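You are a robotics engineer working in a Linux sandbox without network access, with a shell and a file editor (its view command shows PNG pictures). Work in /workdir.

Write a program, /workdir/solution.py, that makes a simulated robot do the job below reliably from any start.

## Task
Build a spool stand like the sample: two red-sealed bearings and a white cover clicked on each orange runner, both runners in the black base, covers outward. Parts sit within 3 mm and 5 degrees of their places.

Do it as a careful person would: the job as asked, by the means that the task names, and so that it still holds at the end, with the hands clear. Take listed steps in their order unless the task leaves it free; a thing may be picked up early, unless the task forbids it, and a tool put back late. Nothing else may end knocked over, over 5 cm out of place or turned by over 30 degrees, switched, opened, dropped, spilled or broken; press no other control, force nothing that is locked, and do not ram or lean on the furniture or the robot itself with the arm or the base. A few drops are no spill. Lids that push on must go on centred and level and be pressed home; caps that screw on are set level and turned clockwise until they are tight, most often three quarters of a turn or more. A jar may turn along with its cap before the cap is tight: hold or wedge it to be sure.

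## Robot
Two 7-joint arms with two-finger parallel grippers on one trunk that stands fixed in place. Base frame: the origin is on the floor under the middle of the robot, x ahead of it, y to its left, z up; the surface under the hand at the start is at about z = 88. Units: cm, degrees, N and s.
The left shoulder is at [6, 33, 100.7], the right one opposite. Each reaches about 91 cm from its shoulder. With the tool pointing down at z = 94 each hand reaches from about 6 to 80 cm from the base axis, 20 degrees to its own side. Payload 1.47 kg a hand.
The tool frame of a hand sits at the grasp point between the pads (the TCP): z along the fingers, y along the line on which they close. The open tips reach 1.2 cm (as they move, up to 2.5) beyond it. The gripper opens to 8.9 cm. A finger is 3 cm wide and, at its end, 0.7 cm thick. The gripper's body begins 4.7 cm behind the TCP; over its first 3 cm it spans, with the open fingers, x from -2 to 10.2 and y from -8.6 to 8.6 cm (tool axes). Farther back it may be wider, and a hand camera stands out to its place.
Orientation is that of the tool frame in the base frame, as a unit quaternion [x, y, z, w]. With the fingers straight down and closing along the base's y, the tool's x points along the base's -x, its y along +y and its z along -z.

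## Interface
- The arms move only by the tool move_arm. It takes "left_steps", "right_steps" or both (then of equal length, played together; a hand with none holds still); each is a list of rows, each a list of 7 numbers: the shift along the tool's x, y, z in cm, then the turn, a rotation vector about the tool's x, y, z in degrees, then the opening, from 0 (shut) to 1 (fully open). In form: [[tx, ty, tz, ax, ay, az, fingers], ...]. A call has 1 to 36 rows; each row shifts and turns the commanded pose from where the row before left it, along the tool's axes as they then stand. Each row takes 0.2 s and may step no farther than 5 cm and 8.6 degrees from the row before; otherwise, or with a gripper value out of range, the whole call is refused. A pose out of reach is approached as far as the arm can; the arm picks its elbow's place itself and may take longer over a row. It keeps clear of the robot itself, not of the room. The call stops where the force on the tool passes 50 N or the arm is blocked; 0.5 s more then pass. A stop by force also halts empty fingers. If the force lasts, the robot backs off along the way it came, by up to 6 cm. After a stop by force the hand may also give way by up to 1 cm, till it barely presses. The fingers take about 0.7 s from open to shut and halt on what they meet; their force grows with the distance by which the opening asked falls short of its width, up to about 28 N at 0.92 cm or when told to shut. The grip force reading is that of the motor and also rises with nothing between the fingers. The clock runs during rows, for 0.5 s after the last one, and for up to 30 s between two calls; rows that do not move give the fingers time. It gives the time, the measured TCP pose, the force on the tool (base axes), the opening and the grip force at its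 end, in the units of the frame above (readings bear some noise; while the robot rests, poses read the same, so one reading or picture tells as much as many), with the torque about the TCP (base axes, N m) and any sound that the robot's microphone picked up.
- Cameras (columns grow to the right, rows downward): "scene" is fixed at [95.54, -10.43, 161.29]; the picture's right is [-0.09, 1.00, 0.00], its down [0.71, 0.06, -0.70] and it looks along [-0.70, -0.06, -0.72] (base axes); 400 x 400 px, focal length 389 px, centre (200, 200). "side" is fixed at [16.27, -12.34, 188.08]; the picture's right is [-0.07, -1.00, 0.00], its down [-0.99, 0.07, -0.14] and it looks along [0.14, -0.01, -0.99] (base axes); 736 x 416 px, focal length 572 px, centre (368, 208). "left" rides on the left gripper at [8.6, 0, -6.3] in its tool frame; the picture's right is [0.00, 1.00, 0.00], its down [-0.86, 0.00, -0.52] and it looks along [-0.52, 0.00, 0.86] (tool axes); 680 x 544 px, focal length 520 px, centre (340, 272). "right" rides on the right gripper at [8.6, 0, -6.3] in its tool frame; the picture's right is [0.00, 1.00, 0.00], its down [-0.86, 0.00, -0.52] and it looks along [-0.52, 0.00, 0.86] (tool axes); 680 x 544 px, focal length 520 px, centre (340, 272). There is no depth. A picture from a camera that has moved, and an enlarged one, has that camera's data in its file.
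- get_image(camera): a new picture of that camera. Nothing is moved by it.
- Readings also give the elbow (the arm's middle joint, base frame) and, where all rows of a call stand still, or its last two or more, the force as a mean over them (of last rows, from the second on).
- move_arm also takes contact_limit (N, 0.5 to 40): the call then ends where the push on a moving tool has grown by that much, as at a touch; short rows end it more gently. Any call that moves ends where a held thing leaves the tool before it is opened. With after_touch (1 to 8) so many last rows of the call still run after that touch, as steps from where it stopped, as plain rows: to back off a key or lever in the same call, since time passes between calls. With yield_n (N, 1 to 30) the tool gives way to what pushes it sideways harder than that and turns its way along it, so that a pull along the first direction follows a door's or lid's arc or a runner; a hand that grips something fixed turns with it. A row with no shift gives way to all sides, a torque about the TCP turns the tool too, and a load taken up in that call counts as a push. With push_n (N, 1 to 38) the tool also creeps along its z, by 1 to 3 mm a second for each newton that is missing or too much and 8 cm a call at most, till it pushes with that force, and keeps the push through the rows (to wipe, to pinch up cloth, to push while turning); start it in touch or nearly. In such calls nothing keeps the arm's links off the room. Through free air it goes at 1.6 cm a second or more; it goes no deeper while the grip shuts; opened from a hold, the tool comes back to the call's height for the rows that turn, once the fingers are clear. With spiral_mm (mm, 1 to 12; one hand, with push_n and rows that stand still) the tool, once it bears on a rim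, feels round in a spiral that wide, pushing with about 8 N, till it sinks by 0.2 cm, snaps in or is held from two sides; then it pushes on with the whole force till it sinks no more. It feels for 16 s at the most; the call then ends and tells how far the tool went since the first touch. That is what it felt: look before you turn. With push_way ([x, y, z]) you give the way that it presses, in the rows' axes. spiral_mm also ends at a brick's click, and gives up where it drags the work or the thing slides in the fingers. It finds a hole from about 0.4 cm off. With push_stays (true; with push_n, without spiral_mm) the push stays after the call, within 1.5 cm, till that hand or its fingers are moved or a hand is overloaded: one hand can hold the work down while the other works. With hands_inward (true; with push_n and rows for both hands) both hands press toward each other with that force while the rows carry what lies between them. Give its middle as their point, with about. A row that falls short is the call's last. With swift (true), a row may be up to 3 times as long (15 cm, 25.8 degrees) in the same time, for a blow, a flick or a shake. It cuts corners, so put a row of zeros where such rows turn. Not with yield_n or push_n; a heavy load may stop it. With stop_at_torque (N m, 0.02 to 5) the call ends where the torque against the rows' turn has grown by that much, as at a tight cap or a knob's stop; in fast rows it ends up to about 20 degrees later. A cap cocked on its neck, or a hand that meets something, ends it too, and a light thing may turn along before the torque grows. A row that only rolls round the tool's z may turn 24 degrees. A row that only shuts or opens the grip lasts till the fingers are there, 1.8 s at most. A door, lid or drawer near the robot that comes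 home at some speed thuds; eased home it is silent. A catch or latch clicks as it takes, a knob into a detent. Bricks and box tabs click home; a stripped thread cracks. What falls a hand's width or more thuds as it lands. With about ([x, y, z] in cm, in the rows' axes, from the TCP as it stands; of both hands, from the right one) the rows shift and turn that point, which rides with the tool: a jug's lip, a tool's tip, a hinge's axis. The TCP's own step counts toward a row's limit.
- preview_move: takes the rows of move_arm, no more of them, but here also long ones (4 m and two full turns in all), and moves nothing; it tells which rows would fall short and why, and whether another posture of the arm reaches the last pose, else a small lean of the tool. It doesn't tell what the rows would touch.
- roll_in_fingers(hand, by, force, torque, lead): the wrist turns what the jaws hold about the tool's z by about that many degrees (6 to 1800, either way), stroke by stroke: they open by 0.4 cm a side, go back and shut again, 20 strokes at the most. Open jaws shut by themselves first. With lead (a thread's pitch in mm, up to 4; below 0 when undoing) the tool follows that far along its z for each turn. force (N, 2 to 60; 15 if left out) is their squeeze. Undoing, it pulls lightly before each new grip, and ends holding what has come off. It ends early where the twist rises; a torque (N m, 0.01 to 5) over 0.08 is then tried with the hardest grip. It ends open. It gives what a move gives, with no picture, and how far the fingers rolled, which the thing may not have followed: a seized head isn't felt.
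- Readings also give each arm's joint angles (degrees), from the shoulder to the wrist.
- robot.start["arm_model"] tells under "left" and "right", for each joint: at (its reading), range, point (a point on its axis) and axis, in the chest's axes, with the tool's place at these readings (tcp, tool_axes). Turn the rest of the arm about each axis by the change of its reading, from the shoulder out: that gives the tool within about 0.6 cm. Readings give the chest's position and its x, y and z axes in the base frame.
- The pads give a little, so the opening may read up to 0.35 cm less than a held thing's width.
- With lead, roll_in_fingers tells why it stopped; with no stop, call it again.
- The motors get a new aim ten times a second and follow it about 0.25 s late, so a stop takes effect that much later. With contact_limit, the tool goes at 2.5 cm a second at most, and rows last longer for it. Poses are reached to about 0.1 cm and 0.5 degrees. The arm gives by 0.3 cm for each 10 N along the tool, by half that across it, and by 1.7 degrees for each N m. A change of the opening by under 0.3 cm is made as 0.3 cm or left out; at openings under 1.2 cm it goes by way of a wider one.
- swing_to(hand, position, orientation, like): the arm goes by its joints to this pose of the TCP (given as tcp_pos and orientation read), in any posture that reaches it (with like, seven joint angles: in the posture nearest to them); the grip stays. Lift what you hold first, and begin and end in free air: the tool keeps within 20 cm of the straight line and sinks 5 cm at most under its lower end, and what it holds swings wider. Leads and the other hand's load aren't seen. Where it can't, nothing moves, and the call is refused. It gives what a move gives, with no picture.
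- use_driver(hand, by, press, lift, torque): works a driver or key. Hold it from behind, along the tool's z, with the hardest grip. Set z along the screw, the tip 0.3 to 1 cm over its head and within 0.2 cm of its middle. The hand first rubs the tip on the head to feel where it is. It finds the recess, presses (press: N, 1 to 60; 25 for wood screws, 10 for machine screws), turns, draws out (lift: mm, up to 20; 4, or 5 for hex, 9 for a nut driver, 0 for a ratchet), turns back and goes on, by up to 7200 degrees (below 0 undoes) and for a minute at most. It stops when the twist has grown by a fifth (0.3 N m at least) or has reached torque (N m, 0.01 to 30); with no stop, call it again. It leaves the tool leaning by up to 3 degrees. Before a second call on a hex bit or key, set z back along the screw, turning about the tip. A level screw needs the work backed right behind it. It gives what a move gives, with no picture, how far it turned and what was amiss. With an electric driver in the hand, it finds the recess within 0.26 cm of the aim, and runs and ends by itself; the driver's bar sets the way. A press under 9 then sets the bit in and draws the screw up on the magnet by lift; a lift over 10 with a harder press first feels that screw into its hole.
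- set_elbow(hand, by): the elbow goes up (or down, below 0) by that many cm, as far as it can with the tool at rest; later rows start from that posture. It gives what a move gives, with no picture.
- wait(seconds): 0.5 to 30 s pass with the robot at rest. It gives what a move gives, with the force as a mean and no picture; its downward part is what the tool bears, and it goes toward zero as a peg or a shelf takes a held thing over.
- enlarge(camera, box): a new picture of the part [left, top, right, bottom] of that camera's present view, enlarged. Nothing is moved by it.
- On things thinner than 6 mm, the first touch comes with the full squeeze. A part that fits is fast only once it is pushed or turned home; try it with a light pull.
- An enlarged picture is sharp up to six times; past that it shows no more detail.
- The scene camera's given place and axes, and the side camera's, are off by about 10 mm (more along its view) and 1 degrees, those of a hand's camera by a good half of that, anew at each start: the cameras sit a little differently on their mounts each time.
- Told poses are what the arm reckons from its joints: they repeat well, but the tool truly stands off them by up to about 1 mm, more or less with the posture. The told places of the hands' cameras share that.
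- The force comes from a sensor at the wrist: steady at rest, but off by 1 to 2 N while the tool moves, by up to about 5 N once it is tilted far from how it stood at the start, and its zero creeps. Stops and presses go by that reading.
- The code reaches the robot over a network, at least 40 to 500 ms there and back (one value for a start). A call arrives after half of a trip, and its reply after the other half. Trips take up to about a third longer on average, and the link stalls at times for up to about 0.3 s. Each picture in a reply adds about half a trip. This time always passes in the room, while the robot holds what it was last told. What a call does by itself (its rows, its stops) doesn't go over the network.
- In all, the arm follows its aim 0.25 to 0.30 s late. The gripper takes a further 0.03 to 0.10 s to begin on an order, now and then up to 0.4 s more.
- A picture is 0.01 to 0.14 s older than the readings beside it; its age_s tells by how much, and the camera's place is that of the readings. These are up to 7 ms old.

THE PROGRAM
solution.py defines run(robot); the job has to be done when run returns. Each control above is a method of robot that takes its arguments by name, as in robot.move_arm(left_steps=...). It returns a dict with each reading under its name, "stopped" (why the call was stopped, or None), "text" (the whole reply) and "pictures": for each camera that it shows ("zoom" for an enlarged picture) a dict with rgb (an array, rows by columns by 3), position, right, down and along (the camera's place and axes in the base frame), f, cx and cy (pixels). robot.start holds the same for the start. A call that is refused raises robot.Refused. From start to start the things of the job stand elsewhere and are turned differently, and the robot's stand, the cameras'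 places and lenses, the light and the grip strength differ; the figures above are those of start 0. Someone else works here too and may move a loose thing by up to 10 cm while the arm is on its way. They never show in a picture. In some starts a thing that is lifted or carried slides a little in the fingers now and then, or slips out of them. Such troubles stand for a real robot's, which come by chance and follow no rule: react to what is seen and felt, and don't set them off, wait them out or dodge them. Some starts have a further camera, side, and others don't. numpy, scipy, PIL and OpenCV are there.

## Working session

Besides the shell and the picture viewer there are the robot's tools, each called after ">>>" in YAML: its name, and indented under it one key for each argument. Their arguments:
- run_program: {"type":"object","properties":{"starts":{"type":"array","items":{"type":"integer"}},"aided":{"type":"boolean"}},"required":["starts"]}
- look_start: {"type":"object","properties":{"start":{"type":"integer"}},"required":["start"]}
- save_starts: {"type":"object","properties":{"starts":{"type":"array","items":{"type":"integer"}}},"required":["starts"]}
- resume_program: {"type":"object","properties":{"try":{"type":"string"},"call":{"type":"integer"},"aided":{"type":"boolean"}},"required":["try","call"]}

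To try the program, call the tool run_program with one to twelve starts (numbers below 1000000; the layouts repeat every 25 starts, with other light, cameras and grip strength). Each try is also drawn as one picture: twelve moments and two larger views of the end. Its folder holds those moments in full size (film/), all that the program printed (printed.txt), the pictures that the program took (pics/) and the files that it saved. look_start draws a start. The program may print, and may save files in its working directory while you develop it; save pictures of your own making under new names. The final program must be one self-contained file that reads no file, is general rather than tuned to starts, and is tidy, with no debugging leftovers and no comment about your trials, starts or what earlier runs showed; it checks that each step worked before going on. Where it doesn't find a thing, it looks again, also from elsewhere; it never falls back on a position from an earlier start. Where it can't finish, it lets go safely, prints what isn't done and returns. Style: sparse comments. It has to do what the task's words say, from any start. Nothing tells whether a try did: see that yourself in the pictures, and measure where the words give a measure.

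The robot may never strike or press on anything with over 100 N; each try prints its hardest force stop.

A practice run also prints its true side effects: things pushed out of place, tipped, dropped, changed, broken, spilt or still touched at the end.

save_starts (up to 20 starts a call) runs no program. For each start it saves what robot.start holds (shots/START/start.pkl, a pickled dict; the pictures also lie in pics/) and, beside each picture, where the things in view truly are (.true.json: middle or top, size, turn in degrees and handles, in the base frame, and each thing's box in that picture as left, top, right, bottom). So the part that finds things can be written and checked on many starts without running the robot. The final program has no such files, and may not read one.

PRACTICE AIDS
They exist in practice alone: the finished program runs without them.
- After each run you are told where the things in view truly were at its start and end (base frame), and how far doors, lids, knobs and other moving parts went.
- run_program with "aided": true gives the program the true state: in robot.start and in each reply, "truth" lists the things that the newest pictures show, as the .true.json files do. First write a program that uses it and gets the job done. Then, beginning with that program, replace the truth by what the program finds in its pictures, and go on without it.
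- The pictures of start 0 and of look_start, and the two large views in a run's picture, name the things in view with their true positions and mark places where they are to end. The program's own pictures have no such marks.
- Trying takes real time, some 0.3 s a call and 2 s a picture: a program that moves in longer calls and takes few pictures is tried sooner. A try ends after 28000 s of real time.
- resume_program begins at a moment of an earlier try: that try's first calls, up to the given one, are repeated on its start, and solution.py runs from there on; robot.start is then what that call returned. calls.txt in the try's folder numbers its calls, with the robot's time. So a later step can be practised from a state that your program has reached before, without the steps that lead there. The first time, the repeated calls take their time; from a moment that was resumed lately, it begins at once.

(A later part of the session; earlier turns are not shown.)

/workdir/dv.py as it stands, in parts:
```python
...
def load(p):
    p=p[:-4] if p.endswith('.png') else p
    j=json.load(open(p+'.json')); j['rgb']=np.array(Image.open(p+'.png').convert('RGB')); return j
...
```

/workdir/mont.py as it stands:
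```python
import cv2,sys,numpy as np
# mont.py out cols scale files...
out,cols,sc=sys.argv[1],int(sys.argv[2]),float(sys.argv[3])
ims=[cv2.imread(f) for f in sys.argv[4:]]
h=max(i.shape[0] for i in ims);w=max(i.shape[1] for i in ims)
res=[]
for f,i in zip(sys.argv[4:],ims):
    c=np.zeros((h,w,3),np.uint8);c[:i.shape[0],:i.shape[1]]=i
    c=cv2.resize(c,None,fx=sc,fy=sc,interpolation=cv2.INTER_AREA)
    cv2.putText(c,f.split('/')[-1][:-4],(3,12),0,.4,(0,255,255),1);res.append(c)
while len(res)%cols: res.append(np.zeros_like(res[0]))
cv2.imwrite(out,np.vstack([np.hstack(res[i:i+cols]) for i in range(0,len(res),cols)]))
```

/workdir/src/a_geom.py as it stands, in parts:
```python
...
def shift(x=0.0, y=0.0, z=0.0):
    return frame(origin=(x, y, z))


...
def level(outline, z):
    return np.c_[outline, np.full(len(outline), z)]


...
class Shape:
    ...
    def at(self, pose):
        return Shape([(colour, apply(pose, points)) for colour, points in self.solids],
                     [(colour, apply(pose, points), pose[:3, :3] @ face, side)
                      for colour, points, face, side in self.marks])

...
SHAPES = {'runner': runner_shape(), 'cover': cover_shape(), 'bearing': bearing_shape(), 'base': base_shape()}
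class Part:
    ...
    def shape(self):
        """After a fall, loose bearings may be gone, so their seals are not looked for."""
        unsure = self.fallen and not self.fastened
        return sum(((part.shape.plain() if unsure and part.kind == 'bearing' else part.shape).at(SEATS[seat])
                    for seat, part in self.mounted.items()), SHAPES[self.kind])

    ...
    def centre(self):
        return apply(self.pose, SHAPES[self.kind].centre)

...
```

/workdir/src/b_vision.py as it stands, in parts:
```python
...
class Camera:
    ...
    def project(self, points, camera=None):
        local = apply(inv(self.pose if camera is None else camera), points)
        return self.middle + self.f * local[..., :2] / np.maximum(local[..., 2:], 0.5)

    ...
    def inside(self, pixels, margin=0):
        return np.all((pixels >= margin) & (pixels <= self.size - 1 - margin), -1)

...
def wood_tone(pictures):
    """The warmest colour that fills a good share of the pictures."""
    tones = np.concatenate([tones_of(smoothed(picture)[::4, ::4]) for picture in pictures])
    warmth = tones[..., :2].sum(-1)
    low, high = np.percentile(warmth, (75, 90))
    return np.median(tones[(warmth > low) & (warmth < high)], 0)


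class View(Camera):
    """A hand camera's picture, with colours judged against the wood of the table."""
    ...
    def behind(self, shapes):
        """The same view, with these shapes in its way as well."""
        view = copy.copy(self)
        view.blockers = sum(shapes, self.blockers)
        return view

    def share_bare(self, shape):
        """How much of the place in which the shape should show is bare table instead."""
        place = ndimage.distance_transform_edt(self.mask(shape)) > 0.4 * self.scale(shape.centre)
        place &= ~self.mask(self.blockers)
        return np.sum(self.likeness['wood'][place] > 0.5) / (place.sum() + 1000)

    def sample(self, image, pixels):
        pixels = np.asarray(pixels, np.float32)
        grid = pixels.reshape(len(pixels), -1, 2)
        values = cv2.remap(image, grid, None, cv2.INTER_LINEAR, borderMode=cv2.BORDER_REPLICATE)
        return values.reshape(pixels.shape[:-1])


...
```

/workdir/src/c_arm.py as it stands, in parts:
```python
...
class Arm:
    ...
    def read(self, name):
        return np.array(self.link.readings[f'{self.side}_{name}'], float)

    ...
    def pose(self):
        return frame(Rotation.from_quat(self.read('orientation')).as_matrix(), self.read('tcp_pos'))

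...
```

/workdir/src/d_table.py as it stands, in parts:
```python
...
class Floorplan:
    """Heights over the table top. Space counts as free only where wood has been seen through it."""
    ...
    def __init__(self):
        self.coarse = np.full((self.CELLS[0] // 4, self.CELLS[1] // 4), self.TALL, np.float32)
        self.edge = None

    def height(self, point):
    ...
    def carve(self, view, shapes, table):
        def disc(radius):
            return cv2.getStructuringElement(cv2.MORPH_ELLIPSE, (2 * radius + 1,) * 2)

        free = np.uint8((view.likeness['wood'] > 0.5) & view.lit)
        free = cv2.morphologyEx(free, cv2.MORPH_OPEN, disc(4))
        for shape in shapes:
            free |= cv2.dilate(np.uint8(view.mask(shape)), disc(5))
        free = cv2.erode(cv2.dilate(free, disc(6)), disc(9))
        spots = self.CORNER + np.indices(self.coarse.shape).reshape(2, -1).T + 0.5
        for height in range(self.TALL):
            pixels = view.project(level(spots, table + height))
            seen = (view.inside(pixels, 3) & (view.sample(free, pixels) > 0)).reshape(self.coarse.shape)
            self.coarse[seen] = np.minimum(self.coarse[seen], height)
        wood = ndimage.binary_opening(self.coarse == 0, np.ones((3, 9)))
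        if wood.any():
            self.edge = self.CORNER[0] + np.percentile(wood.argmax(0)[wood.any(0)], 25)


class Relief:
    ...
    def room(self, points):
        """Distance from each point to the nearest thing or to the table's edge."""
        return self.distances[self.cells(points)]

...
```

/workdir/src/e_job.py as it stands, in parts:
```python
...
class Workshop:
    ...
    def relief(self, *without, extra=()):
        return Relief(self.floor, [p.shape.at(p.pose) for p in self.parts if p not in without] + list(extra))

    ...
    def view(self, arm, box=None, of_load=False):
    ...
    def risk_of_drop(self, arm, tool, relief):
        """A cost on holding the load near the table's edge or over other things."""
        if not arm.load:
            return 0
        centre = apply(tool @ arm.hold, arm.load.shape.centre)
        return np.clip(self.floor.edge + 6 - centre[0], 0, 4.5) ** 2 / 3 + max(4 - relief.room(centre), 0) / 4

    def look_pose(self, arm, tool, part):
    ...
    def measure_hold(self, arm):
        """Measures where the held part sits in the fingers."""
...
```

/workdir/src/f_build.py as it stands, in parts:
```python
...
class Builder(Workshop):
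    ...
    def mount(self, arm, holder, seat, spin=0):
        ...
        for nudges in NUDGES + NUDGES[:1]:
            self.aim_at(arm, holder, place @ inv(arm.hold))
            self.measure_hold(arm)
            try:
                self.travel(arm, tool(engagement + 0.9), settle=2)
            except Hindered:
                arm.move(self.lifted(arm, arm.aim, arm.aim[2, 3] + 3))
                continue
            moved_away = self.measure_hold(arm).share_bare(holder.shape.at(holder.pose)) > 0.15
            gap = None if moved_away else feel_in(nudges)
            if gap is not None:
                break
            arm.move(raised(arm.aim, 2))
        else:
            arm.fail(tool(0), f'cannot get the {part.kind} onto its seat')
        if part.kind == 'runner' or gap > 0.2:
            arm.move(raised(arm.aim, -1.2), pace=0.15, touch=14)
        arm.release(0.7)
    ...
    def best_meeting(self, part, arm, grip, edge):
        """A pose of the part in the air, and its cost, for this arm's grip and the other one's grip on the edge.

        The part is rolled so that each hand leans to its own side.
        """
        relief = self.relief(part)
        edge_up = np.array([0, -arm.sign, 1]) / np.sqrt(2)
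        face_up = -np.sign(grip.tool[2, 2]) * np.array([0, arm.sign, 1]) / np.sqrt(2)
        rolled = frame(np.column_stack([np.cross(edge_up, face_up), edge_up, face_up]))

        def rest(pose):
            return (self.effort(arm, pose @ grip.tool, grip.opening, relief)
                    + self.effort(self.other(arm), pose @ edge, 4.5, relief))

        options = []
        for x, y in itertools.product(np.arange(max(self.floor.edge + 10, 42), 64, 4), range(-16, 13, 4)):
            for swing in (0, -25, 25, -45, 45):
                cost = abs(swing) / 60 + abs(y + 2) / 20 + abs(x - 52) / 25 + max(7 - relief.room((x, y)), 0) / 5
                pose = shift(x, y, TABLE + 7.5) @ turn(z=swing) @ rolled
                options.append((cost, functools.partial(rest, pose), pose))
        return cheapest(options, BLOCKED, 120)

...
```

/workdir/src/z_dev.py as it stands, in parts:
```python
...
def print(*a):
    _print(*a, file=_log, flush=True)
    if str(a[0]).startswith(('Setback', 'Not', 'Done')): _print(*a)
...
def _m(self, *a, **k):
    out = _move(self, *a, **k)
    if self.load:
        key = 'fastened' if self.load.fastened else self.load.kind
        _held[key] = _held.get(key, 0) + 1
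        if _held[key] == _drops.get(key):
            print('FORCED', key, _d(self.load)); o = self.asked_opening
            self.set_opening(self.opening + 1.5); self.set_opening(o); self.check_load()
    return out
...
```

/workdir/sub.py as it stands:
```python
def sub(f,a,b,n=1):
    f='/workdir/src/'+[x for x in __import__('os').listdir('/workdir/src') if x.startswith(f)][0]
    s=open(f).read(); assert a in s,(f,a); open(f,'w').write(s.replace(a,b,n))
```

```bash
cd /workdir && cat > t31.py <<'E'
import json, glob, sys, numpy as np
from PIL import Image
src = ''.join(open(f'src/{n}').read() for n in ('a_geom.py', 'b_vision.py', 'c_arm.py', 'd_table.py', 'e_job.py', 'f_build.py'))
exec(src)
def pic(f):
    p = json.load(open(f[:-4] + '.json')); p['rgb'] = np.array(Image.open(f).convert('RGB')); return p
none = SHAPES['bearing'].at(shift(0, 0, 0))
for d in sys.argv[1:]:
    files = [f for f in sorted(glob.glob(f'runs/{d}/pics/*.png')) if f.endswith(('left.png', 'right.png'))][:16]
    wood = {s: wood_tone([pic(f) for f in files[:6] if s in f]) for s in ('left', 'right')}
    out = []
    for f in files:
        p = pic(f); v = View(p, np.eye(4), none, wood['left' if 'left' in f else 'right'])
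        plan = Floorplan(); plan.carve(v, [], 88)
        seen = v.inside(v.project(np.array([(plan.edge or 0) - 3, p['position'][1], 88])), 3)
        out.append(f"{p['position'][0]:.0f}:{plan.edge}{'' if seen else '?'}")
    print(d, *out)
E
python3 t31.py 034_start7007 034_start7003 034_start7001 034_start7011 034_start7002 034_start7000; cd runs/034_start7007/pics; python3 /workdir/mont.py /workdir/v/m.png 3 0.6 $(ls *left.png *right.png | sort | head -6)
```

```text
034_start7007 29:44.0 25:44.0 55:47.0 70:48.0? 55:48.0 70:48.0? 53:53.0? 59:47.0? 69:47.0 68:48.0 59:47.0? 54:47.0? 58:47.0 61:47.0 54:48.0 52:48.5?
034_start7003 30:45.0 23:43.0 54:48.0 69:49.0? 54:48.0 69:49.0? 50:53.0? 52:48.0? 61:48.0 59:49.0 58:49.0? 63:54.0? 66:49.0 70:49.0 63:49.0? 61:58.0?
034_start7001 28:44.0 30:45.0 55:48.0 70:48.0? 55:49.0 70:49.0? 49:48.0? 51:48.0? 60:48.0 58:48.0 56:48.0? 53:47.0? 56:47.0 61:48.0 54:48.0 52:48.0?
034_start7011 30:42.0 24:41.0 52:43.0 67:45.0? 52:42.0 67:50.75 44:44.0? 47:43.0? 55:43.0 52:42.0 50:43.0? 49:44.0? 52:43.0 57:43.0 51:42.0 48:42.0?
034_start7002 29:31.0? 23:27.5? 39:28.0 54:32.0? 39:27.0 54:32.0? 40:39.0? 42:27.75? 51:29.0 48:28.0 46:30.0? 45:30.0? 48:28.0 47:28.0 40:28.0? 37:40.0?
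034_start7000 23:29.0? 33:36.0? 37:22.0 52:30.0? 37:23.0 52:30.0? 23:30.0 24:22.0? 34:23.0 34:23.0 34:23.0 28:22.0? 32:22.0 34:22.0 27:22.0 25:25.75?
```

View /workdir/v/m.png

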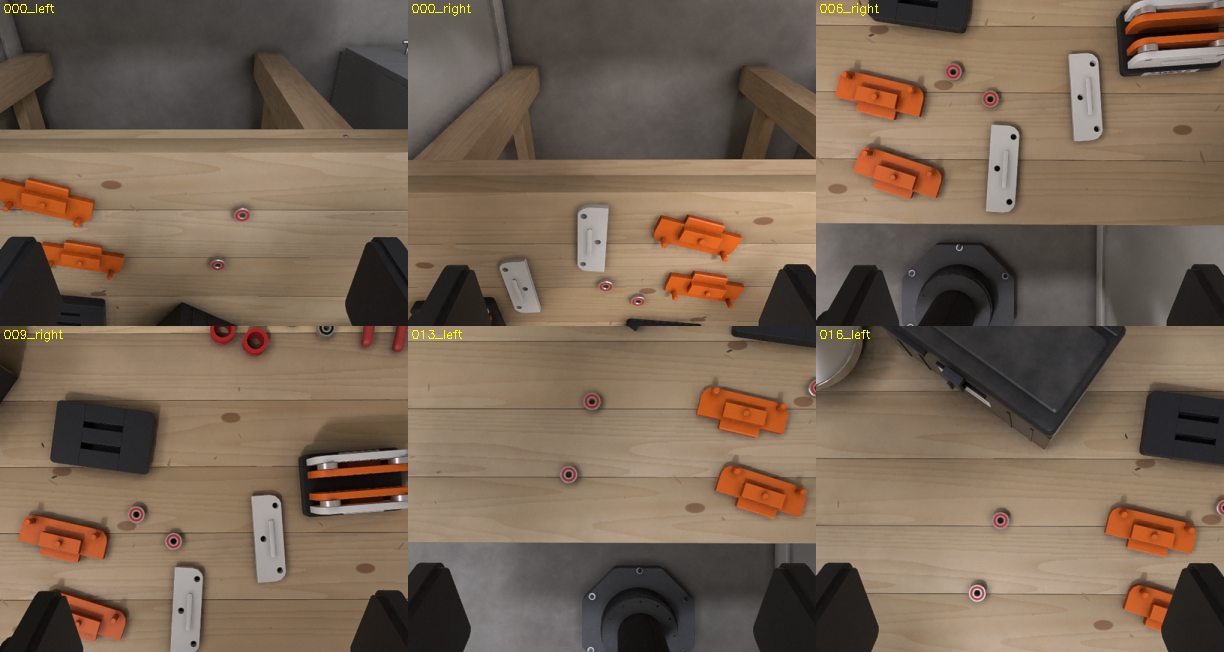

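```bash
cd /workdir && python3 - <<'E'
from sub import sub
sub('d', '''self.TALL, np.float32)
        self.edge = None
''', '''self.TALL, np.float32)
        self.edge, self.edges = None, []
''')
sub('d', '''        for height in range(self.TALL):
            pixels = view.project(level(spots, table + height))
            seen = (view.inside(pixels, 3) & (view.sample(free, pixels) > 0)).reshape(self.coarse.shape)
            self.coarse[seen] = np.minimum(self.coarse[seen], height)
        wood = ndimage.binary_opening(self.coarse == 0, np.ones((3, 9)))
        if wood.any():
            self.edge = self.CORNER[0] + np.percentile(wood.argmax(0)[wood.any(0)], 25)
''', '''        for height in reversed(range(self.TALL)):
            pixels = view.project(level(spots, table + height))
            seen = (view.inside(pixels, 3) & (view.sample(free, pixels) > 0)).reshape(self.coarse.shape)
            self.coarse[seen] = np.minimum(self.coarse[seen], height)
        self.note_edge(ndimage.binary_opening(seen, np.ones((3, 9))), view.pose[0, 3])

    def note_edge(self, wood, camera_x):
        """Views from over the table count first: from in front of it, its front face passes for its top."""
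        if wood.any():
            edge = self.CORNER[0] + np.percentile(wood.argmax(0)[wood.any(0)], 25)
            self.edges.append((camera_x < edge + 4, edge))
            self.edge = min(self.edges)[1]
''')
sub('e', '''        return np.clip(self.floor.edge + 6 - centre[0], 0, 4.5) ** 2 / 3 + max(4 - relief.room(centre), 0) / 4
''', '''        return np.clip(self.floor.edge + 8 - centre[0], 0, 6) ** 2 / 4 + max(4 - relief.room(centre), 0) / 4
''')
sub('f', '''        for x, y in itertools.product(np.arange(max(self.floor.edge + 10, 42), 64, 4), range(-16, 13, 4)):
            for swing in (0, -25, 25, -45, 45):
                cost = abs(swing) / 60 + abs(y + 2) / 20 + abs(x - 52) / 25 + max(7 - relief.room((x, y)), 0) / 5
''', '''        for x, y in itertools.product(np.arange(max(self.floor.edge + 7, 42), 64, 4), range(-16, 13, 4)):
            risk = max(7 - relief.room((x, y)), 0) / 5 + max(self.floor.edge + 11 - x, 0) / 5
            for swing in (0, -25, 25, -45, 45):
                cost = abs(swing) / 60 + abs(y + 2) / 20 + abs(x - 52) / 25 + risk
''')
sub('f', '''            moved_away = self.measure_hold(arm).share_bare(holder.shape.at(holder.pose)) > 0.15
''', '''            view = self.measure_hold(arm).behind([part.shape.at(part.pose)])
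            moved_away = view.share_bare(holder.shape.at(holder.pose)) > 0.4
''')
s = open('src/z_dev.py').read()
s = s.replace('''        _held[key] = _held.get(key, 0) + 1
''', '''        _held[key] = _held.get(key, 0) + 1
        print('      LOAD', key, round(float(self.load.centre[0]), 1), round(float(self.load.centre[2] - 88), 1), sys._getframe(2).f_code.co_name, sys._getframe(3).f_code.co_name)
''')
open('src/z_dev.py', 'w').write(s)
E
./build.sh; cat > t32.py <<'E'
import json, glob, sys, numpy as np
from PIL import Image
exec(''.join(open(f'src/{n}').read() for n in ('a_geom.py', 'b_vision.py', 'c_arm.py', 'd_table.py', 'e_job.py', 'f_build.py')))
def pic(f):
    p = json.load(open(f[:-4] + '.json')); p['rgb'] = np.array(Image.open(f).convert('RGB')); return p
none = SHAPES['bearing'].at(shift(0, 0, 0))
for d in sorted(glob.glob('runs/03[14]_*') + glob.glob('runs/030_*') + glob.glob('runs/029_*')):
    files = [f for f in sorted(glob.glob(f'{d}/pics/*.png')) if f.endswith(('left.png', 'right.png'))][:6]
    if len(files) < 6: continue
    wood = {s: wood_tone([pic(f) for f in files if s in f]) for s in ('left', 'right')}
    plan, out = Floorplan(), []
    for f in files:
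        plan.carve(View(pic(f), np.eye(4), none, wood['left' if 'left' in f else 'right']), [], 88); out.append(plan.edge)
    print(f"L{int(d.split('start')[1]) % 25}:{out[1]:.0f}>{out[-1]:.0f}", end=' ')
E
python3 t32.py | tr ' ' '\n' | sort -V | tr '\n' ' '
```

```text
L0:28>23 L0:29>22 L0:30>22 L1:43>47 L1:43>47 L1:43>47 L1:44>47 L1:44>48 L2:27>28 L2:28>27 L2:28>27 L2:32>28 L3:43>47 L3:43>48 L3:44>48 L3:44>48 L4:27>28 L4:28>27 L4:28>28 L4:29>27 L5:44>47 L5:44>48 L5:45>47 L5:45>47 L6:28>27 L6:29>28 L6:30>26 L7:44>47 L7:44>47 L7:44>48 L8:44>47 L8:44>47 L8:44>47 L9:28>27 L9:28>28 L9:29>28 L10:43>48 L10:44>47 L11:39>42 L11:41>42 L13:44>48 L13:44>48 L14:30>27 L14:30>27 L18:26>28 L22:36>37 L23:41>43 L24:44>48 
```

>>> run_program:
  starts: [2012,2013,2014,2015,2016,2017,2018,2019,2020,2021,2022,2023]
  aided: true

```text
start 2012: the program ran to its end; ended at 721 s after 310 calls; force stops 1, the hardest at 50 N; side effects: none; picture: runs/035_start2012/film.png
truly, at the start (base frame, cm): stand base middle [77.3, -16.0, 88.7], turned 125.0 degrees; runner middle [53.7, 10.1, 89.1], turned -75.0 degrees; red-sealed bearing middle [58.1, -6.7, 88.3], turned 3.0 degrees; red-sealed bearing middle [51.1, -5.9, 88.3], turned -178.0 degrees; runner middle [64.3, 5.0, 89.1], turned -116.0 degrees; red-sealed bearing middle [70.6, -32.1, 88.3], turned 117.0 degrees; red-sealed bearing middle [64.1, -5.9, 88.3], turned 72.0 degrees; runner cover middle [55.2, -15.8, 88.5], turned -169.0 degrees; runner cover middle [59.3, -30.1, 88.5], turned -114.0 degrees; spares case latch middle [80.6, 17.0, 96.5], slid to 0.0 (shut 0.0, open 2.6)
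truly, at the end (base frame, cm): stand base middle [65.3, -17.8, 88.7], turned 125.0 degrees; runner middle [67.0, -16.7, 90.8], turned 125.0 degrees; red-sealed bearing middle [64.7, -13.2, 92.4], turned 125.0 degrees; red-sealed bearing middle [69.5, -20.1, 92.4], turned -55.0 degrees; runner middle [63.6, -19.0, 90.8], turned -55.0 degrees; red-sealed bearing middle [66.0, -22.5, 92.4], turned 125.0 degrees; red-sealed bearing middle [61.1, -15.6, 92.4], turned 125.0 degrees; runner cover middle [67.9, -16.1, 91.3], turned 125.0 degrees; runner cover middle [62.8, -19.6, 91.3], turned -55.0 degrees
truly, parts that move: spares case latch slides from 0 (shut) to 26 (open) mm: 0 at the start, 0 to 0 on the way, 0 at the end; printer door turns from 0 (shut) to 100 (open) degrees: 57.1 at the start, 57.1 to 57.1 on the way, 57.1 at the end; spares case lid turns from 0 (shut) to 96 (open) degrees: -0 at the start, -0 to -0 on the way, -0 at the end; lamp key slides from 0 (shut) to 2 (open) mm: -0 at the start, -0 to -0 on the way, -0 at the end; black screwdriver trigger slides from 0 (shut) to 5 (open) mm: -0 at the start, -0 to -0 on the way, -0 at the end
Setback: the left hand missed a bearing.
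JUDGE [[0.08, 0.04], [0.11, 0.06], [0.11, 0.1, 0.07, 0.06]]
calls 309 cpu 179 overhang -0.1

start 2013: the program ran to its end; ended at 722 s after 315 calls; force stops 0; side effects: none; picture: runs/035_start2013/film.png
truly, at the start (base frame, cm): stand base middle [69.2, -8.4, 88.7], turned -59.0 degrees; runner middle [52.8, 10.7, 89.1], turned -50.0 degrees; red-sealed bearing middle [58.3, -7.3, 88.3], turned -62.0 degrees; red-sealed bearing middle [57.3, -0.7, 88.3], turned 63.0 degrees; runner middle [66.6, 7.2, 89.1], turned -48.0 degrees; red-sealed bearing middle [55.4, -14.7, 88.3], turned -50.0 degrees; red-sealed bearing middle [49.3, -9.8, 88.3], turned -150.0 degrees; runner cover middle [55.9, -23.6, 88.5], turned -91.0 degrees; runner cover middle [69.4, -23.0, 88.5], turned 8.0 degrees; sample stand middle [62.6, -38.0, 90.8], turned -139.0 degrees
truly, at the end (base frame, cm): stand base middle [65.3, -17.8, 88.7], turned -58.0 degrees; runner middle [63.6, -18.9, 90.8], turned -59.0 degrees; red-sealed bearing middle [65.7, -22.5, 92.4], turned -59.0 degrees; red-sealed bearing middle [61.3, -15.3, 92.4], turned 121.0 degrees; runner middle [67.0, -16.7, 90.8], turned 122.0 degrees; red-sealed bearing middle [64.9, -13.0, 92.4], turned 121.0 degrees; red-sealed bearing middle [69.3, -20.2, 92.4], turned 122.0 degrees; runner cover middle [62.7, -19.4, 91.3], turned -59.0 degrees; runner cover middle [67.9, -16.1, 91.3], turned 122.0 degrees; blue plug middle [54.7, 49.9, 88.5], turned -90.0 degrees; sample stand middle [62.6, -38.0, 90.8], turned -139.0 degrees
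truly, parts that move: spares case latch slides from 0 (shut) to 26 (open) mm: 0 at the start, 0 to 0 on the way, 0 at the end; spares case lid turns from 0 (shut) to 96 (open) degrees: -0 at the start, -0 to -0 on the way, -0 at the end; printer door turns from 0 (shut) to 100 (open) degrees: 57.1 at the start, 57.1 to 57.1 on the way, 57.1 at the end
JUDGE [[0.05, 0.05], [0.07, 0.08], [0.05, 0.1, 0.1, 0.08]]
calls 314 cpu 149 overhang 0.6

start 2014: the program ran to its end; ended at 900 s after 336 calls; force stops 0; side effects: none; picture: runs/035_start2014/film.png
truly, at the start (base frame, cm): stand base middle [59.1, -8.2, 88.7], turned -3.0 degrees; runner middle [37.0, -0.7, 89.1], turned -104.0 degrees; red-sealed bearing middle [29.9, 12.1, 88.3], turned -54.0 degrees; red-sealed bearing middle [42.2, -31.0, 88.3], turned -40.0 degrees; runner middle [47.9, 0.7, 89.1], turned -81.0 degrees; red-sealed bearing middle [44.8, -18.9, 88.3], turned 104.0 degrees; red-sealed bearing middle [49.6, -9.5, 88.3], turned 141.0 degrees; runner cover middle [32.9, -28.3, 88.5], turned 99.0 degrees; runner cover middle [57.1, -21.3, 88.5], turned 39.0 degrees; spares case latch middle [60.6, 22.0, 96.5], slid to 0.0 (shut 0.0, open 2.6); spares case lid middle [66.6, 17.7, 97.7], turned to -0.0 degrees (shut 0.0, open 96.0); sample stand middle [50.4, -38.4, 90.8], turned -90.0 degrees; spares case middle [66.4, 17.9, 92.4], turned -125.0 degrees; printer door middle [79.3, 2.9, 105.3], turned to 57.1 degrees (shut 0.0, open 100.0)
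truly, at the end (base frame, cm): stand base middle [59.1, -8.1, 88.7], turned -2.0 degrees; runner middle [59.1, -6.0, 90.8], turned 178.0 degrees; red-sealed bearing middle [63.3, -6.1, 92.4], turned 178.0 degrees; red-sealed bearing middle [63.2, -10.4, 92.4], turned 178.0 degrees; runner middle [59.0, -10.1, 90.8], turned -2.0 degrees; red-sealed bearing middle [54.8, -10.0, 92.4], turned -2.0 degrees; red-sealed bearing middle [54.9, -5.8, 92.4], turned 178.0 degrees; runner cover middle [59.2, -5.0, 91.3], turned 178.0 degrees; runner cover middle [59.0, -11.2, 91.3], turned -2.0 degrees; sample stand middle [50.4, -38.4, 90.8], turned -90.0 degrees; spares case latch middle [60.6, 22.0, 96.5], slid to 0.0 (shut 0.0, open 2.6); spares case lid middle [66.6, 17.7, 97.7], turned to -0.0 degrees (shut 0.0, open 96.0)
truly, parts that move: spares case latch slides from 0 (shut) to 26 (open) mm: 0 at the start, 0 to 0 on the way, 0 at the end; spares case lid turns from 0 (shut) to 96 (open) degrees: -0 at the start, -0 to -0 on the way, -0 at the end; printer door turns from 0 (shut) to 100 (open) degrees: 57.1 at the start, 57.1 to 57.1 on the way, 57.1 at the end; upper lamp neck turns from -25 (shut) to 25 (open) degrees: 0 at the start, 0 to 0 on the way, 0 at the end; left belt tension knob turns from 0 (shut) to 180 (open) degrees: 180 at the start, 180 to 180 on the way, 180 at the end; right belt tension knob turns from 0 (shut) to 180 (open) degrees: 180 at the start, 180 to 180 on the way, 180 at the end; black screwdriver trigger slides from 0 (shut) to 5 (open) mm: -0 at the start, -0 to -0 on the way, -0 at the end; lamp key slides from 0 (shut) to 2 (open) mm: -0 at the start, -0 to -0 on the way, -0 at the end
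Setback: a cover slipped out of the right hand.
JUDGE [[0.09, 0.06], [0.04, 0.04], [0.1, 0.06, 0.11, 0.08]]
calls 334 cpu 212 overhang 0.7

start 2015: the program ran to its end; ended at 934 s after 479 calls; force stops 0; side effects: ss bearing on the floor; picture: runs/035_start2015/film.png
truly, at the start (base frame, cm): stand base middle [71.0, -17.6, 88.7], turned -25.0 degrees; runner middle [49.3, -2.0, 89.1], turned 116.0 degrees; red-sealed bearing middle [57.1, -9.7, 88.3], turned -14.0 degrees; red-sealed bearing middle [51.4, -20.6, 88.3], turned 94.0 degrees; runner middle [59.6, 0.4, 89.1], turned -87.0 degrees; red-sealed bearing middle [65.4, -7.0, 88.3], turned 28.0 degrees; red-sealed bearing middle [66.5, -31.3, 88.3], turned 120.0 degrees; runner cover middle [50.4, -33.6, 88.5], turned -103.0 degrees; runner cover middle [60.8, -32.7, 88.5], turned -93.0 degrees; spares case latch middle [75.6, 12.0, 96.5], slid to 0.0 (shut 0.0, open 2.6)
truly, at the end (base frame, cm): stand base middle [71.0, -17.6, 88.7], turned -25.0 degrees; runner middle [49.3, -2.1, 89.1], turned 116.0 degrees; red-sealed bearing middle [49.6, -6.7, 89.2], turned 53.0 degrees; red-sealed bearing middle [51.4, -20.6, 88.3], turned 94.0 degrees; runner middle [59.6, 0.4, 89.1], turned -87.0 degrees; red-sealed bearing middle [-68.9, 1.6, 0.3], turned 172.0 degrees; red-sealed bearing middle [66.5, -31.3, 88.3], turned 120.0 degrees; runner cover middle [50.4, -33.6, 88.5], turned -103.0 degrees; runner cover middle [60.8, -32.7, 88.5], turned -93.0 degrees; sample stand middle [64.3, -50.6, 90.8], turned -130.0 degrees
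truly, parts that move: spares case latch slides from 0 (shut) to 26 (open) mm: 0 at the start, 0 to 0 on the way, 0 at the end; printer door turns from 0 (shut) to 100 (open) degrees: 57.1 at the start, 57.1 to 57.1 on the way, 57.1 at the end; right belt tension knob turns from 0 (shut) to 180 (open) degrees: 180 at the start, 180 to 180 on the way, 180 at the end; spares case lid turns from 0 (shut) to 96 (open) degrees: -0 at the start, -0 to -0 on the way, -0 at the end; left belt tension knob turns from 0 (shut) to 180 (open) degrees: 180 at the start, 180 to 180 on the way, 180 at the end
Setback: a bearing has moved.
Setback: a bearing slipped out of the right hand.
Setback: a bearing cannot be found.
Setback: a bearing cannot be found.
Setback: a bearing cannot be found.
Setback: a bearing cannot be found.
Setback: a bearing cannot be found.
Setback: a bearing cannot be found.
Setback: a bearing cannot be found.
Setback: a bearing cannot be found.
Setback: a bearing cannot be found.
Setback: a bearing cannot be found.
Setback: a bearing cannot be found.
Setback: a bearing cannot be found.
Setback: a bearing cannot be found.
Setback: a bearing cannot be found.
Setback: a bearing cannot be found.
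Setback: a bearing cannot be found.
Not finished, as the work no longer gets on: 3 bearing(s) not mounted, 2 cover(s) not mounted, 2 runner(s) not mounted.
JUDGE [[26.42, 20.34], [23.54, 15.43], [20.09, 15.7, 159.93, 13.1]]
calls 478 cpu 133 overhang -0.2

start 2016: the program ran to its end; ended at 642 s after 286 calls; force stops 0; side effects: none; picture: runs/035_start2016/film.png
truly, at the start (base frame, cm): stand base middle [55.4, -5.8, 88.7], turned -178.0 degrees; runner middle [35.0, 7.5, 89.1], turned 51.0 degrees; red-sealed bearing middle [44.9, -3.9, 88.3], turned -177.0 degrees; red-sealed bearing middle [39.2, -7.9, 88.3], turned 49.0 degrees; runner middle [47.4, 15.2, 89.1], turned -79.0 degrees; red-sealed bearing middle [37.9, -17.2, 88.3], turned -8.0 degrees; red-sealed bearing middle [33.4, -10.6, 88.3], turned 29.0 degrees; runner cover middle [40.5, -26.7, 88.5], turned -93.0 degrees; runner cover middle [49.1, -17.8, 88.5], turned 122.0 degrees; spares case latch middle [60.6, 22.0, 96.5], slid to 0.0 (shut 0.0, open 2.6); spares case lid middle [66.6, 17.7, 97.7], turned to -0.0 degrees (shut 0.0, open 96.0); sample stand middle [42.6, -41.6, 90.8], turned -129.0 degrees; spares case middle [66.4, 17.9, 92.4], turned -125.0 degrees
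truly, at the end (base frame, cm): stand base middle [55.4, -5.7, 88.7], turned -177.0 degrees; runner middle [55.3, -3.6, 90.8], turned -177.0 degrees; red-sealed bearing middle [59.5, -3.3, 92.4], turned 3.0 degrees; red-sealed bearing middle [51.1, -3.7, 92.4], turned -177.0 degrees; runner middle [55.5, -7.7, 90.8], turned 3.0 degrees; red-sealed bearing middle [59.7, -7.6, 92.4], turned -177.0 degrees; red-sealed bearing middle [51.3, -8.0, 92.4], turned 3.0 degrees; runner cover middle [55.6, -8.8, 91.3], turned 3.0 degrees; runner cover middle [55.3, -2.6, 91.3], turned -177.0 degrees; sample stand middle [42.6, -41.6, 90.8], turned -129.0 degrees; blue plug middle [34.7, 49.9, 88.5], turned -90.0 degrees; spares case latch middle [60.6, 22.0, 96.5], slid to 0.0 (shut 0.0, open 2.6); spares case lid middle [66.6, 17.7, 97.7], turned to -0.0 degrees (shut 0.0, open 96.0)
truly, parts that move: spares case latch slides from 0 (shut) to 26 (open) mm: 0 at the start, 0 to 0 on the way, 0 at the end; spares case lid turns from 0 (shut) to 96 (open) degrees: -0 at the start, -0 to -0 on the way, -0 at the end; printer door turns from 0 (shut) to 100 (open) degrees: 57.1 at the start, 57.1 to 57.1 on the way, 57.1 at the end; black screwdriver trigger slides from 0 (shut) to 5 (open) mm: -0 at the start, -0 to -0 on the way, -0 at the end
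JUDGE [[0.06, 0.06], [0.06, 0.07], [0.06, 0.09, 0.06, 0.08]]
calls 285 cpu 181 overhang -0.6

start 2017: the program ran to its end; ended at 702 s after 291 calls; force stops 0; side effects: none; picture: runs/035_start2017/film.png
truly, at the start (base frame, cm): stand base middle [45.7, -5.3, 88.7], turned -87.0 degrees; runner middle [34.2, 10.8, 89.1], turned -149.0 degrees; red-sealed bearing middle [57.3, -1.4, 88.3], turned 60.0 degrees; red-sealed bearing middle [50.7, 4.2, 88.3], turned 42.0 degrees; runner middle [48.6, 15.2, 89.1], turned -86.0 degrees; red-sealed bearing middle [32.0, -21.3, 88.3], turned 166.0 degrees; red-sealed bearing middle [33.8, -12.5, 88.3], turned -54.0 degrees; runner cover middle [40.4, -22.4, 88.5], turned 180.0 degrees; runner cover middle [56.8, -21.5, 88.5], turned 164.0 degrees; spares case latch middle [60.6, 22.0, 96.5], slid to 0.0 (shut 0.0, open 2.6); sample stand middle [47.6, -37.4, 90.8], turned -99.0 degrees; spares case lid middle [66.6, 17.7, 97.7], turned to -0.0 degrees (shut 0.0, open 96.0); spares case middle [66.4, 17.9, 92.4], turned -125.0 degrees
truly, at the end (base frame, cm): stand base middle [45.9, -5.1, 88.7], turned -88.0 degrees; runner middle [43.8, -5.1, 90.8], turned -88.0 degrees; red-sealed bearing middle [43.9, -9.3, 92.4], turned -88.0 degrees; red-sealed bearing middle [47.9, -0.8, 92.4], turned -88.0 degrees; runner middle [47.9, -5.0, 90.8], turned 92.0 degrees; red-sealed bearing middle [48.2, -9.2, 92.4], turned 92.0 degrees; red-sealed bearing middle [43.6, -0.9, 92.4], turned -88.0 degrees; runner cover middle [49.0, -5.0, 91.3], turned 92.0 degrees; runner cover middle [42.8, -5.2, 91.3], turned -88.0 degrees; blue plug middle [34.6, 49.9, 88.5], turned -90.0 degrees; sample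 stand middle [47.6, -37.4, 90.8], turned -99.0 degrees; spares case latch middle [60.6, 22.0, 96.5], slid to 0.0 (shut 0.0, open 2.6); spares case lid middle [66.6, 17.7, 97.7], turned to -0.0 degrees (shut 0.0, open 96.0)
truly, parts that move: spares case latch slides from 0 (shut) to 26 (open) mm: 0 at the start, 0 to 0 on the way, 0 at the end; spares case lid turns from 0 (shut) to 96 (open) degrees: -0 at the start, -0 to -0 on the way, -0 at the end; printer door turns from 0 (shut) to 100 (open) degrees: 57.1 at the start, 57.1 to 57.1 on the way, 57.1 at the end; black screwdriver trigger slides from 0 (shut) to 5 (open) mm: -0 at the start, -0 to -0 on the way, -0 at the end
JUDGE [[0.09, 0.06], [0.04, 0.04], [0.1, 0.05, 0.06, 0.08]]
calls 289 cpu 243 overhang -0.3

start 2018: the program ran to its end; ended at 742 s after 302 calls; force stops 0; side effects: none; picture: runs/035_start2018/film.png
truly, at the start (base frame, cm): stand base middle [47.6, -10.5, 88.7], turned 89.0 degrees; runner middle [33.7, 5.9, 89.1], turned -95.0 degrees; red-sealed bearing middle [63.5, -6.9, 88.3], turned 51.0 degrees; red-sealed bearing middle [37.1, 17.0, 88.3], turned 127.0 degrees; runner middle [49.6, 7.5, 89.1], turned -91.0 degrees; red-sealed bearing middle [42.8, 2.5, 88.3], turned 47.0 degrees; red-sealed bearing middle [56.4, -6.6, 88.3], turned -179.0 degrees; runner cover middle [37.7, -20.9, 88.5], turned 83.0 degrees; runner cover middle [50.5, -26.5, 88.5], turned -63.0 degrees; spares case latch middle [60.6, 22.0, 96.5], slid to 0.0 (shut 0.0, open 2.6); sample stand middle [49.9, -41.6, 90.8], turned -130.0 degrees; spares case lid middle [66.6, 17.7, 97.7], turned to -0.0 degrees (shut 0.0, open 96.0); spares case middle [66.4, 17.9, 92.4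], turned -125.0 degrees
truly, at the end (base frame, cm): stand base middle [47.8, -10.4, 88.7], turned 89.0 degrees; runner middle [45.8, -10.4, 90.8], turned -91.0 degrees; red-sealed bearing middle [50.0, -6.2, 92.4], turned 89.0 degrees; red-sealed bearing middle [45.6, -14.6, 92.4], turned -91.0 degrees; runner middle [49.9, -10.4, 90.8], turned 89.0 degrees; red-sealed bearing middle [45.7, -6.2, 92.4], turned 89.0 degrees; red-sealed bearing middle [49.9, -14.6, 92.4], turned 89.0 degrees; runner cover middle [44.7, -10.3, 91.3], turned -91.0 degrees; runner cover middle [50.9, -10.5, 91.3], turned 89.0 degrees; blue plug middle [34.7, 49.9, 88.5], turned -90.0 degrees; sample stand middle [49.9, -41.6, 90.8], turned -130.0 degrees; spares case latch middle [60.6, 22.0, 96.5], slid to 0.0 (shut 0.0, open 2.6); spares case lid middle [66.6, 17.7, 97.7], turned to -0.0 degrees (shut 0.0, open 96.0)
truly, parts that move: spares case latch slides from 0 (shut) to 26 (open) mm: 0 at the start, 0 to 0 on the way, 0 at the end; spares case lid turns from 0 (shut) to 96 (open) degrees: -0 at the start, -0 to -0 on the way, -0 at the end; printer door turns from 0 (shut) to 100 (open) degrees: 57.1 at the start, 57.1 to 57.1 on the way, 57.1 at the end
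Setback: the left hand fell short.
JUDGE [[0.07, 0.07], [0.06, 0.06], [0.06, 0.06, 0.08, 0.08]]
calls 301 cpu 210 overhang -0.4

start 2019: the program ran to its end; ended at 658 s after 296 calls; force stops 0; side effects: none; picture: runs/035_start2019/film.png
truly, at the start (base frame, cm): stand base middle [54.1, -12.5, 88.7], turned 8.0 degrees; runner middle [34.7, 20.4, 89.1], turned 120.0 degrees; red-sealed bearing middle [48.9, 1.9, 88.3], turned 128.0 degrees; red-sealed bearing middle [32.8, -8.5, 88.3], turned -9.0 degrees; runner middle [49.0, 12.0, 89.1], turned -99.0 degrees; red-sealed bearing middle [37.1, -3.3, 88.3], turned 149.0 degrees; red-sealed bearing middle [41.3, 2.4, 88.3], turned -110.0 degrees; runner cover middle [36.0, -18.3, 88.5], turned -90.0 degrees; runner cover middle [51.9, -22.6, 88.5], turned 172.0 degrees; spares case latch middle [60.6, 22.0, 96.5], slid to 0.0 (shut 0.0, open 2.6); spares case lid middle [66.6, 17.7, 97.7], turned to -0.0 degrees (shut 0.0, open 96.0); sample stand middle [46.3, -40.7, 90.8], turned -111.0 degrees; spares case middle [66.4, 17.9, 92.4], turned -125.0 degrees; printed pulley middle [69.5, -26.2, 88.5], turned -90.0 degrees; printed pulley middle [71.0, -22.0, 88.5], turned -90.0 degrees; blue plug middle [34.7, 49.9, 88.5], turned -90.0 degrees
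truly, at the end (base frame, cm): stand base middle [54.1, -12.3, 88.7], turned 7.0 degrees; runner middle [53.9, -10.3, 90.8], turned -173.0 degrees; red-sealed bearing middle [49.7, -10.7, 92.4], turned -173.0 degrees; red-sealed bearing middle [58.5, -14.0, 92.4], turned -173.0 degrees; runner middle [54.4, -14.4, 90.8], turned 7.0 degrees; red-sealed bearing middle [50.2, -15.0, 92.4], turned -173.0 degrees; red-sealed bearing middle [58.0, -9.7, 92.4], turned -173.0 degrees; runner cover middle [53.7, -9.2, 91.3], turned -173.0 degrees; runner cover middle [54.5, -15.5, 91.3], turned 7.0 degrees; sample stand middle [46.3, -40.7, 90.8], turned -111.0 degrees; blue plug middle [34.7, 49.9, 88.5], turned -90.0 degrees; spares case latch middle [60.6, 22.0, 96.5], slid to 0.0 (shut 0.0, open 2.6); spares case lid middle [66.6, 17.7, 97.7], turned to -0.0 degrees (shut 0.0, open 96.0)
truly, parts that move: spares case latch slides from 0 (shut) to 26 (open) mm: 0 at the start, 0 to 0 on the way, 0 at the end; spares case lid turns from 0 (shut) to 96 (open) degrees: -0 at the start, -0 to -0 on the way, -0 at the end; printer door turns from 0 (shut) to 100 (open) degrees: 57.1 at the start, 57.1 to 57.1 on the way, 57.1 at the end; lamp key slides from 0 (shut) to 2 (open) mm: -0 at the start, -0 to -0 on the way, -0 at the end; lower lamp neck turns from -60 (shut) to 60 (open) degrees: 0 at the start, 0 to 0 on the way, 0 at the end
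Setback: the left hand missed a bearing.
JUDGE [[0.07, 0.09], [0.05, 0.13], [0.07, 0.1, 0.08, 0.07]]
calls 295 cpu 174 overhang -0.1

start 2020: the program ran to its end; ended at 724 s after 325 calls; force stops 0; side effects: none; picture: runs/035_start2020/film.png
truly, at the start (base frame, cm): stand base middle [70.2, -13.6, 88.7], turned -139.0 degrees; runner middle [51.9, 22.5, 89.1], turned -28.0 degrees; red-sealed bearing middle [60.6, -2.0, 88.3], turned -63.0 degrees; red-sealed bearing middle [51.8, 4.2, 88.3], turned 118.0 degrees; runner middle [60.4, 9.1, 89.1], turned -72.0 degrees; red-sealed bearing middle [54.9, -2.5, 88.3], turned 76.0 degrees; red-sealed bearing middle [67.1, -26.1, 88.3], turned -46.0 degrees; runner cover middle [50.4, -26.2, 88.5], turned -83.0 degrees; runner cover middle [57.0, -23.7, 88.5], turned -86.0 degrees; sample stand middle [53.2, -41.2, 90.8], turned -130.0 degrees; spares case latch middle [75.6, 22.0, 96.5], slid to 0.0 (shut 0.0, open 2.6)
truly, at the end (base frame, cm): stand base middle [65.2, -18.0, 88.7], turned -139.0 degrees; runner middle [63.8, -16.4, 90.8], turned -139.0 degrees; red-sealed bearing middle [63.5, -22.4, 92.4], turned 41.0 degrees; red-sealed bearing middle [60.6, -19.1, 92.4], turned 41.0 degrees; runner middle [66.6, -19.5, 90.8], turned 41.0 degrees; red-sealed bearing middle [66.9, -13.6, 92.4], turned -138.0 degrees; red-sealed bearing middle [69.8, -16.8, 92.4], turned 41.0 degrees; runner cover middle [67.3, -20.3, 91.3], turned 41.0 degrees; runner cover middle [63.1, -15.6, 91.3], turned -139.0 degrees; sample stand middle [53.2, -41.2, 90.8], turned -130.0 degrees; blue plug middle [49.6, 49.9, 88.5], turned -90.0 degrees
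truly, parts that move: spares case latch slides from 0 (shut) to 26 (open) mm: 0 at the start, 0 to 0 on the way, 0 at the end; upper lamp neck turns from -25 (shut) to 25 (open) degrees: 0 at the start, 0 to 0 on the way, 0 at the end; spares case lid turns from 0 (shut) to 96 (open) degrees: -0 at the start, -0 to -0 on the way, -0 at the end; printer door turns from 0 (shut) to 100 (open) degrees: 57.1 at the start, 57.1 to 57.1 on the way, 57.1 at the end
Setback: a bearing has moved.
JUDGE [[0.08, 0.08], [0.09, 0.1], [0.09, 0.07, 0.09, 0.08]]
calls 324 cpu 221 overhang 0.6

start 2021: the program ran to its end; ended at 630 s after 304 calls; force stops 0; side effects: none; picture: runs/035_start2021/film.png
truly, at the start (base frame, cm): stand base middle [81.3, -6.0, 88.7], turned 104.0 degrees; runner middle [55.7, 11.1, 89.1], turned 81.0 degrees; red-sealed bearing middle [54.0, -20.7, 88.3], turned -108.0 degrees; red-sealed bearing middle [51.2, -6.3, 88.3], turned 175.0 degrees; runner middle [64.7, 8.2, 89.1], turned -80.0 degrees; red-sealed bearing middle [65.1, -6.0, 88.3], turned -57.0 degrees; red-sealed bearing middle [68.9, -14.6, 88.3], turned -18.0 degrees; runner cover middle [57.8, -14.3, 88.5], turned -175.0 degrees; runner cover middle [65.4, -24.2, 88.5], turned 170.0 degrees
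truly, at the end (base frame, cm): stand base middle [81.3, -6.0, 88.7], turned 104.0 degrees; runner middle [57.4, 0.6, 89.1], turned 81.0 degrees; red-sealed bearing middle [54.2, 9.6, 89.2], turned -63.0 degrees; red-sealed bearing middle [55.1, -3.3, 89.2], turned -174.0 degrees; runner middle [55.2, 14.1, 89.1], turned 100.0 degrees; red-sealed bearing middle [56.4, 4.9, 89.2], turned -125.0 degrees; red-sealed bearing middle [52.8, 17.9, 89.2], turned -91.0 degrees; runner cover middle [56.8, 0.6, 90.2], turned 81.0 degrees; runner cover middle [54.6, 14.0, 90.2], turned 100.0 degrees; blue plug middle [54.7, 49.9, 88.5], turned -90.0 degrees; sample stand middle [61.1, -38.2, 90.8], turned -98.0 degrees
truly, parts that move: spares case latch slides from 0 (shut) to 26 (open) mm: 0 at the start, 0 to 0 on the way, 0 at the end; spares case lid turns from 0 (shut) to 96 (open) degrees: -0 at the start, -0 to -0 on the way, -0 at the end; printer door turns from 0 (shut) to 100 (open) degrees: 57.1 at the start, 57.1 to 57.1 on the way, 57.1 at the end
Setback: a bearing slipped out of the right hand.
Setback: a bearing slipped out of the right hand.
Setback: a runner slipped out of the left hand.
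Setback: a bearing has moved.
Setback: the base is out of reach.
Setback: the base is out of reach.
Setback: the base is out of reach.
Setback: the base is out of reach.
Setback: the base is out of reach.
Setback: the base is out of reach.
Setback: the base is out of reach.
Setback: the base is out of reach.
Setback: the base is out of reach.
Setback: the base is out of reach.
Setback: the base is out of reach.
Setback: the base is out of reach.
Setback: the base is out of reach.
Setback: the base is out of reach.
Setback: the base is out of reach.
Setback: the base is out of reach.
Setback: the base is out of reach.
Not finished, as the work no longer gets on: 2 runner(s) not mounted.
JUDGE [[23.09, 31.75], [22.74, 31.51], [27.04, 23.34, 23.22, 32.69]]
calls 303 cpu 158 overhang -0.2

start 2022: the program ran to its end; ended at 724 s after 299 calls; force stops 0; side effects: none; picture: runs/035_start2022/film.png
truly, at the start (base frame, cm): stand base middle [63.4, -5.4, 88.7], turned 93.0 degrees; runner middle [45.2, 1.5, 89.1], turned -56.0 degrees; red-sealed bearing middle [42.5, -17.1, 88.3], turned -26.0 degrees; red-sealed bearing middle [40.8, -29.0, 88.3], turned 121.0 degrees; runner middle [56.9, 14.0, 89.1], turned -106.0 degrees; red-sealed bearing middle [43.7, -8.4, 88.3], turned -9.0 degrees; red-sealed bearing middle [41.7, 11.6, 88.3], turned -118.0 degrees; runner cover middle [65.1, -21.0, 88.5], turned 94.0 degrees; runner cover middle [52.8, -22.3, 88.5], turned -50.0 degrees; spares case latch middle [70.6, 22.0, 96.5], slid to 0.0 (shut 0.0, open 2.6); sample stand middle [51.1, -42.3, 90.8], turned -119.0 degrees; spares case lid middle [76.6, 17.7, 97.7], turned to -0.0 degrees (shut 0.0, open 96.0); blue plug middle [44.6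, 49.9, 88.5], turned -90.0 degrees
truly, at the end (base frame, cm): stand base middle [63.5, -5.2, 88.7], turned 93.0 degrees; runner middle [61.5, -5.4, 90.8], turned -87.0 degrees; red-sealed bearing middle [65.9, -9.3, 92.4], turned 93.0 degrees; red-sealed bearing middle [65.5, -0.9, 92.4], turned -87.0 degrees; runner middle [65.6, -5.1, 90.8], turned 93.0 degrees; red-sealed bearing middle [61.1, -1.2, 92.4], turned 93.0 degrees; red-sealed bearing middle [61.6, -9.6, 92.4], turned -87.0 degrees; runner cover middle [66.7, -5.1, 91.3], turned 93.0 degrees; runner cover middle [60.4, -5.4, 91.3], turned -87.0 degrees; sample stand middle [51.1, -42.3, 90.8], turned -119.0 degrees; blue plug middle [44.6, 49.9, 88.5], turned -90.0 degrees
truly, parts that move: spares case latch slides from 0 (shut) to 26 (open) mm: 0 at the start, 0 to 0 on the way, 0 at the end; spares case lid turns from 0 (shut) to 96 (open) degrees: -0 at the start, -0 to -0 on the way, -0 at the end; upper lamp neck turns from -25 (shut) to 25 (open) degrees: 0 at the start, 0 to 0 on the way, 0 at the end; printer door turns from 0 (shut) to 100 (open) degrees: 57.1 at the start, 57.1 to 57.1 on the way, 57.1 at the end; black screwdriver trigger slides from 0 (shut) to 5 (open) mm: -0 at the start, -0 to -0 on the way, -0 at the end; lamp key slides from 0 (shut) to 2 (open) mm: -0 at the start, -0 to -0 on the way, -0 at the end
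Setback: the right hand missed a bearing.
Setback: a runner slipped out of the left hand.
JUDGE [[0.11, 0.06], [0.13, 0.06], [0.06, 0.09, 0.11, 0.1]]
calls 298 cpu 190 overhang 0.3

start 2023: the program ran to its end; ended at 643 s after 282 calls; force stops 0; side effects: none; picture: runs/035_start2023/film.png
truly, at the start (base frame, cm): stand base middle [70.7, -29.6, 88.7], turned -175.0 degrees; runner middle [50.5, -3.0, 89.1], turned 88.0 degrees; red-sealed bearing middle [55.2, -13.5, 88.3], turned -4.0 degrees; red-sealed bearing middle [56.5, 16.2, 88.3], turned -140.0 degrees; runner middle [62.9, 3.4, 89.1], turned -78.0 degrees; red-sealed bearing middle [56.9, -7.9, 88.3], turned 54.0 degrees; red-sealed bearing middle [57.5, -24.8, 88.3], turned -23.0 degrees; runner cover middle [66.2, -14.0, 88.5], turned -170.0 degrees; runner cover middle [54.9, -30.8, 88.5], turned -174.0 degrees; sample stand middle [59.9, -45.1, 90.8], turned -144.0 degrees
truly, at the end (base frame, cm): stand base middle [70.7, -29.7, 88.7], turned -175.0 degrees; runner middle [70.5, -27.7, 90.8], turned -175.0 degrees; red-sealed bearing middle [66.3, -28.0, 92.4], turned -175.0 degrees; red-sealed bearing middle [66.7, -32.3, 92.4], turned -175.0 degrees; runner middle [70.8, -31.8, 90.8], turned 5.0 degrees; red-sealed bearing middle [74.7, -27.3, 92.4], turned -175.0 degrees; red-sealed bearing middle [75.1, -31.6, 92.4], turned 5.0 degrees; runner cover middle [70.4, -26.6, 91.3], turned -175.0 degrees; runner cover middle [70.9, -32.8, 91.3], turned 5.0 degrees; sample stand middle [59.9, -45.1, 90.8], turned -144.0 degrees
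truly, parts that move: printer door turns from 0 (shut) to 100 (open) degrees: 57.1 at the start, 57.1 to 57.1 on the way, 57.1 at the end; upper lamp neck turns from -25 (shut) to 25 (open) degrees: 0 at the start, 0 to 0 on the way, 0 at the end; spares case latch slides from 0 (shut) to 26 (open) mm: 0 at the start, 0 to 0 on the way, 0 at the end; spares case lid turns from 0 (shut) to 96 (open) degrees: -0 at the start, -0 to -0 on the way, -0 at the end; lamp key slides from 0 (shut) to 2 (open) mm: -0 at the start, -0 to -0 on the way, -0 at the end; lower lamp neck turns from -60 (shut) to 60 (open) degrees: 0 at the start, 0 to 0 on the way, 0 at the end
JUDGE [[0.06, 0.1], [0.05, 0.08], [0.09, 0.1, 0.12, 0.14]]
calls 281 cpu 179 overhang -0.7
```

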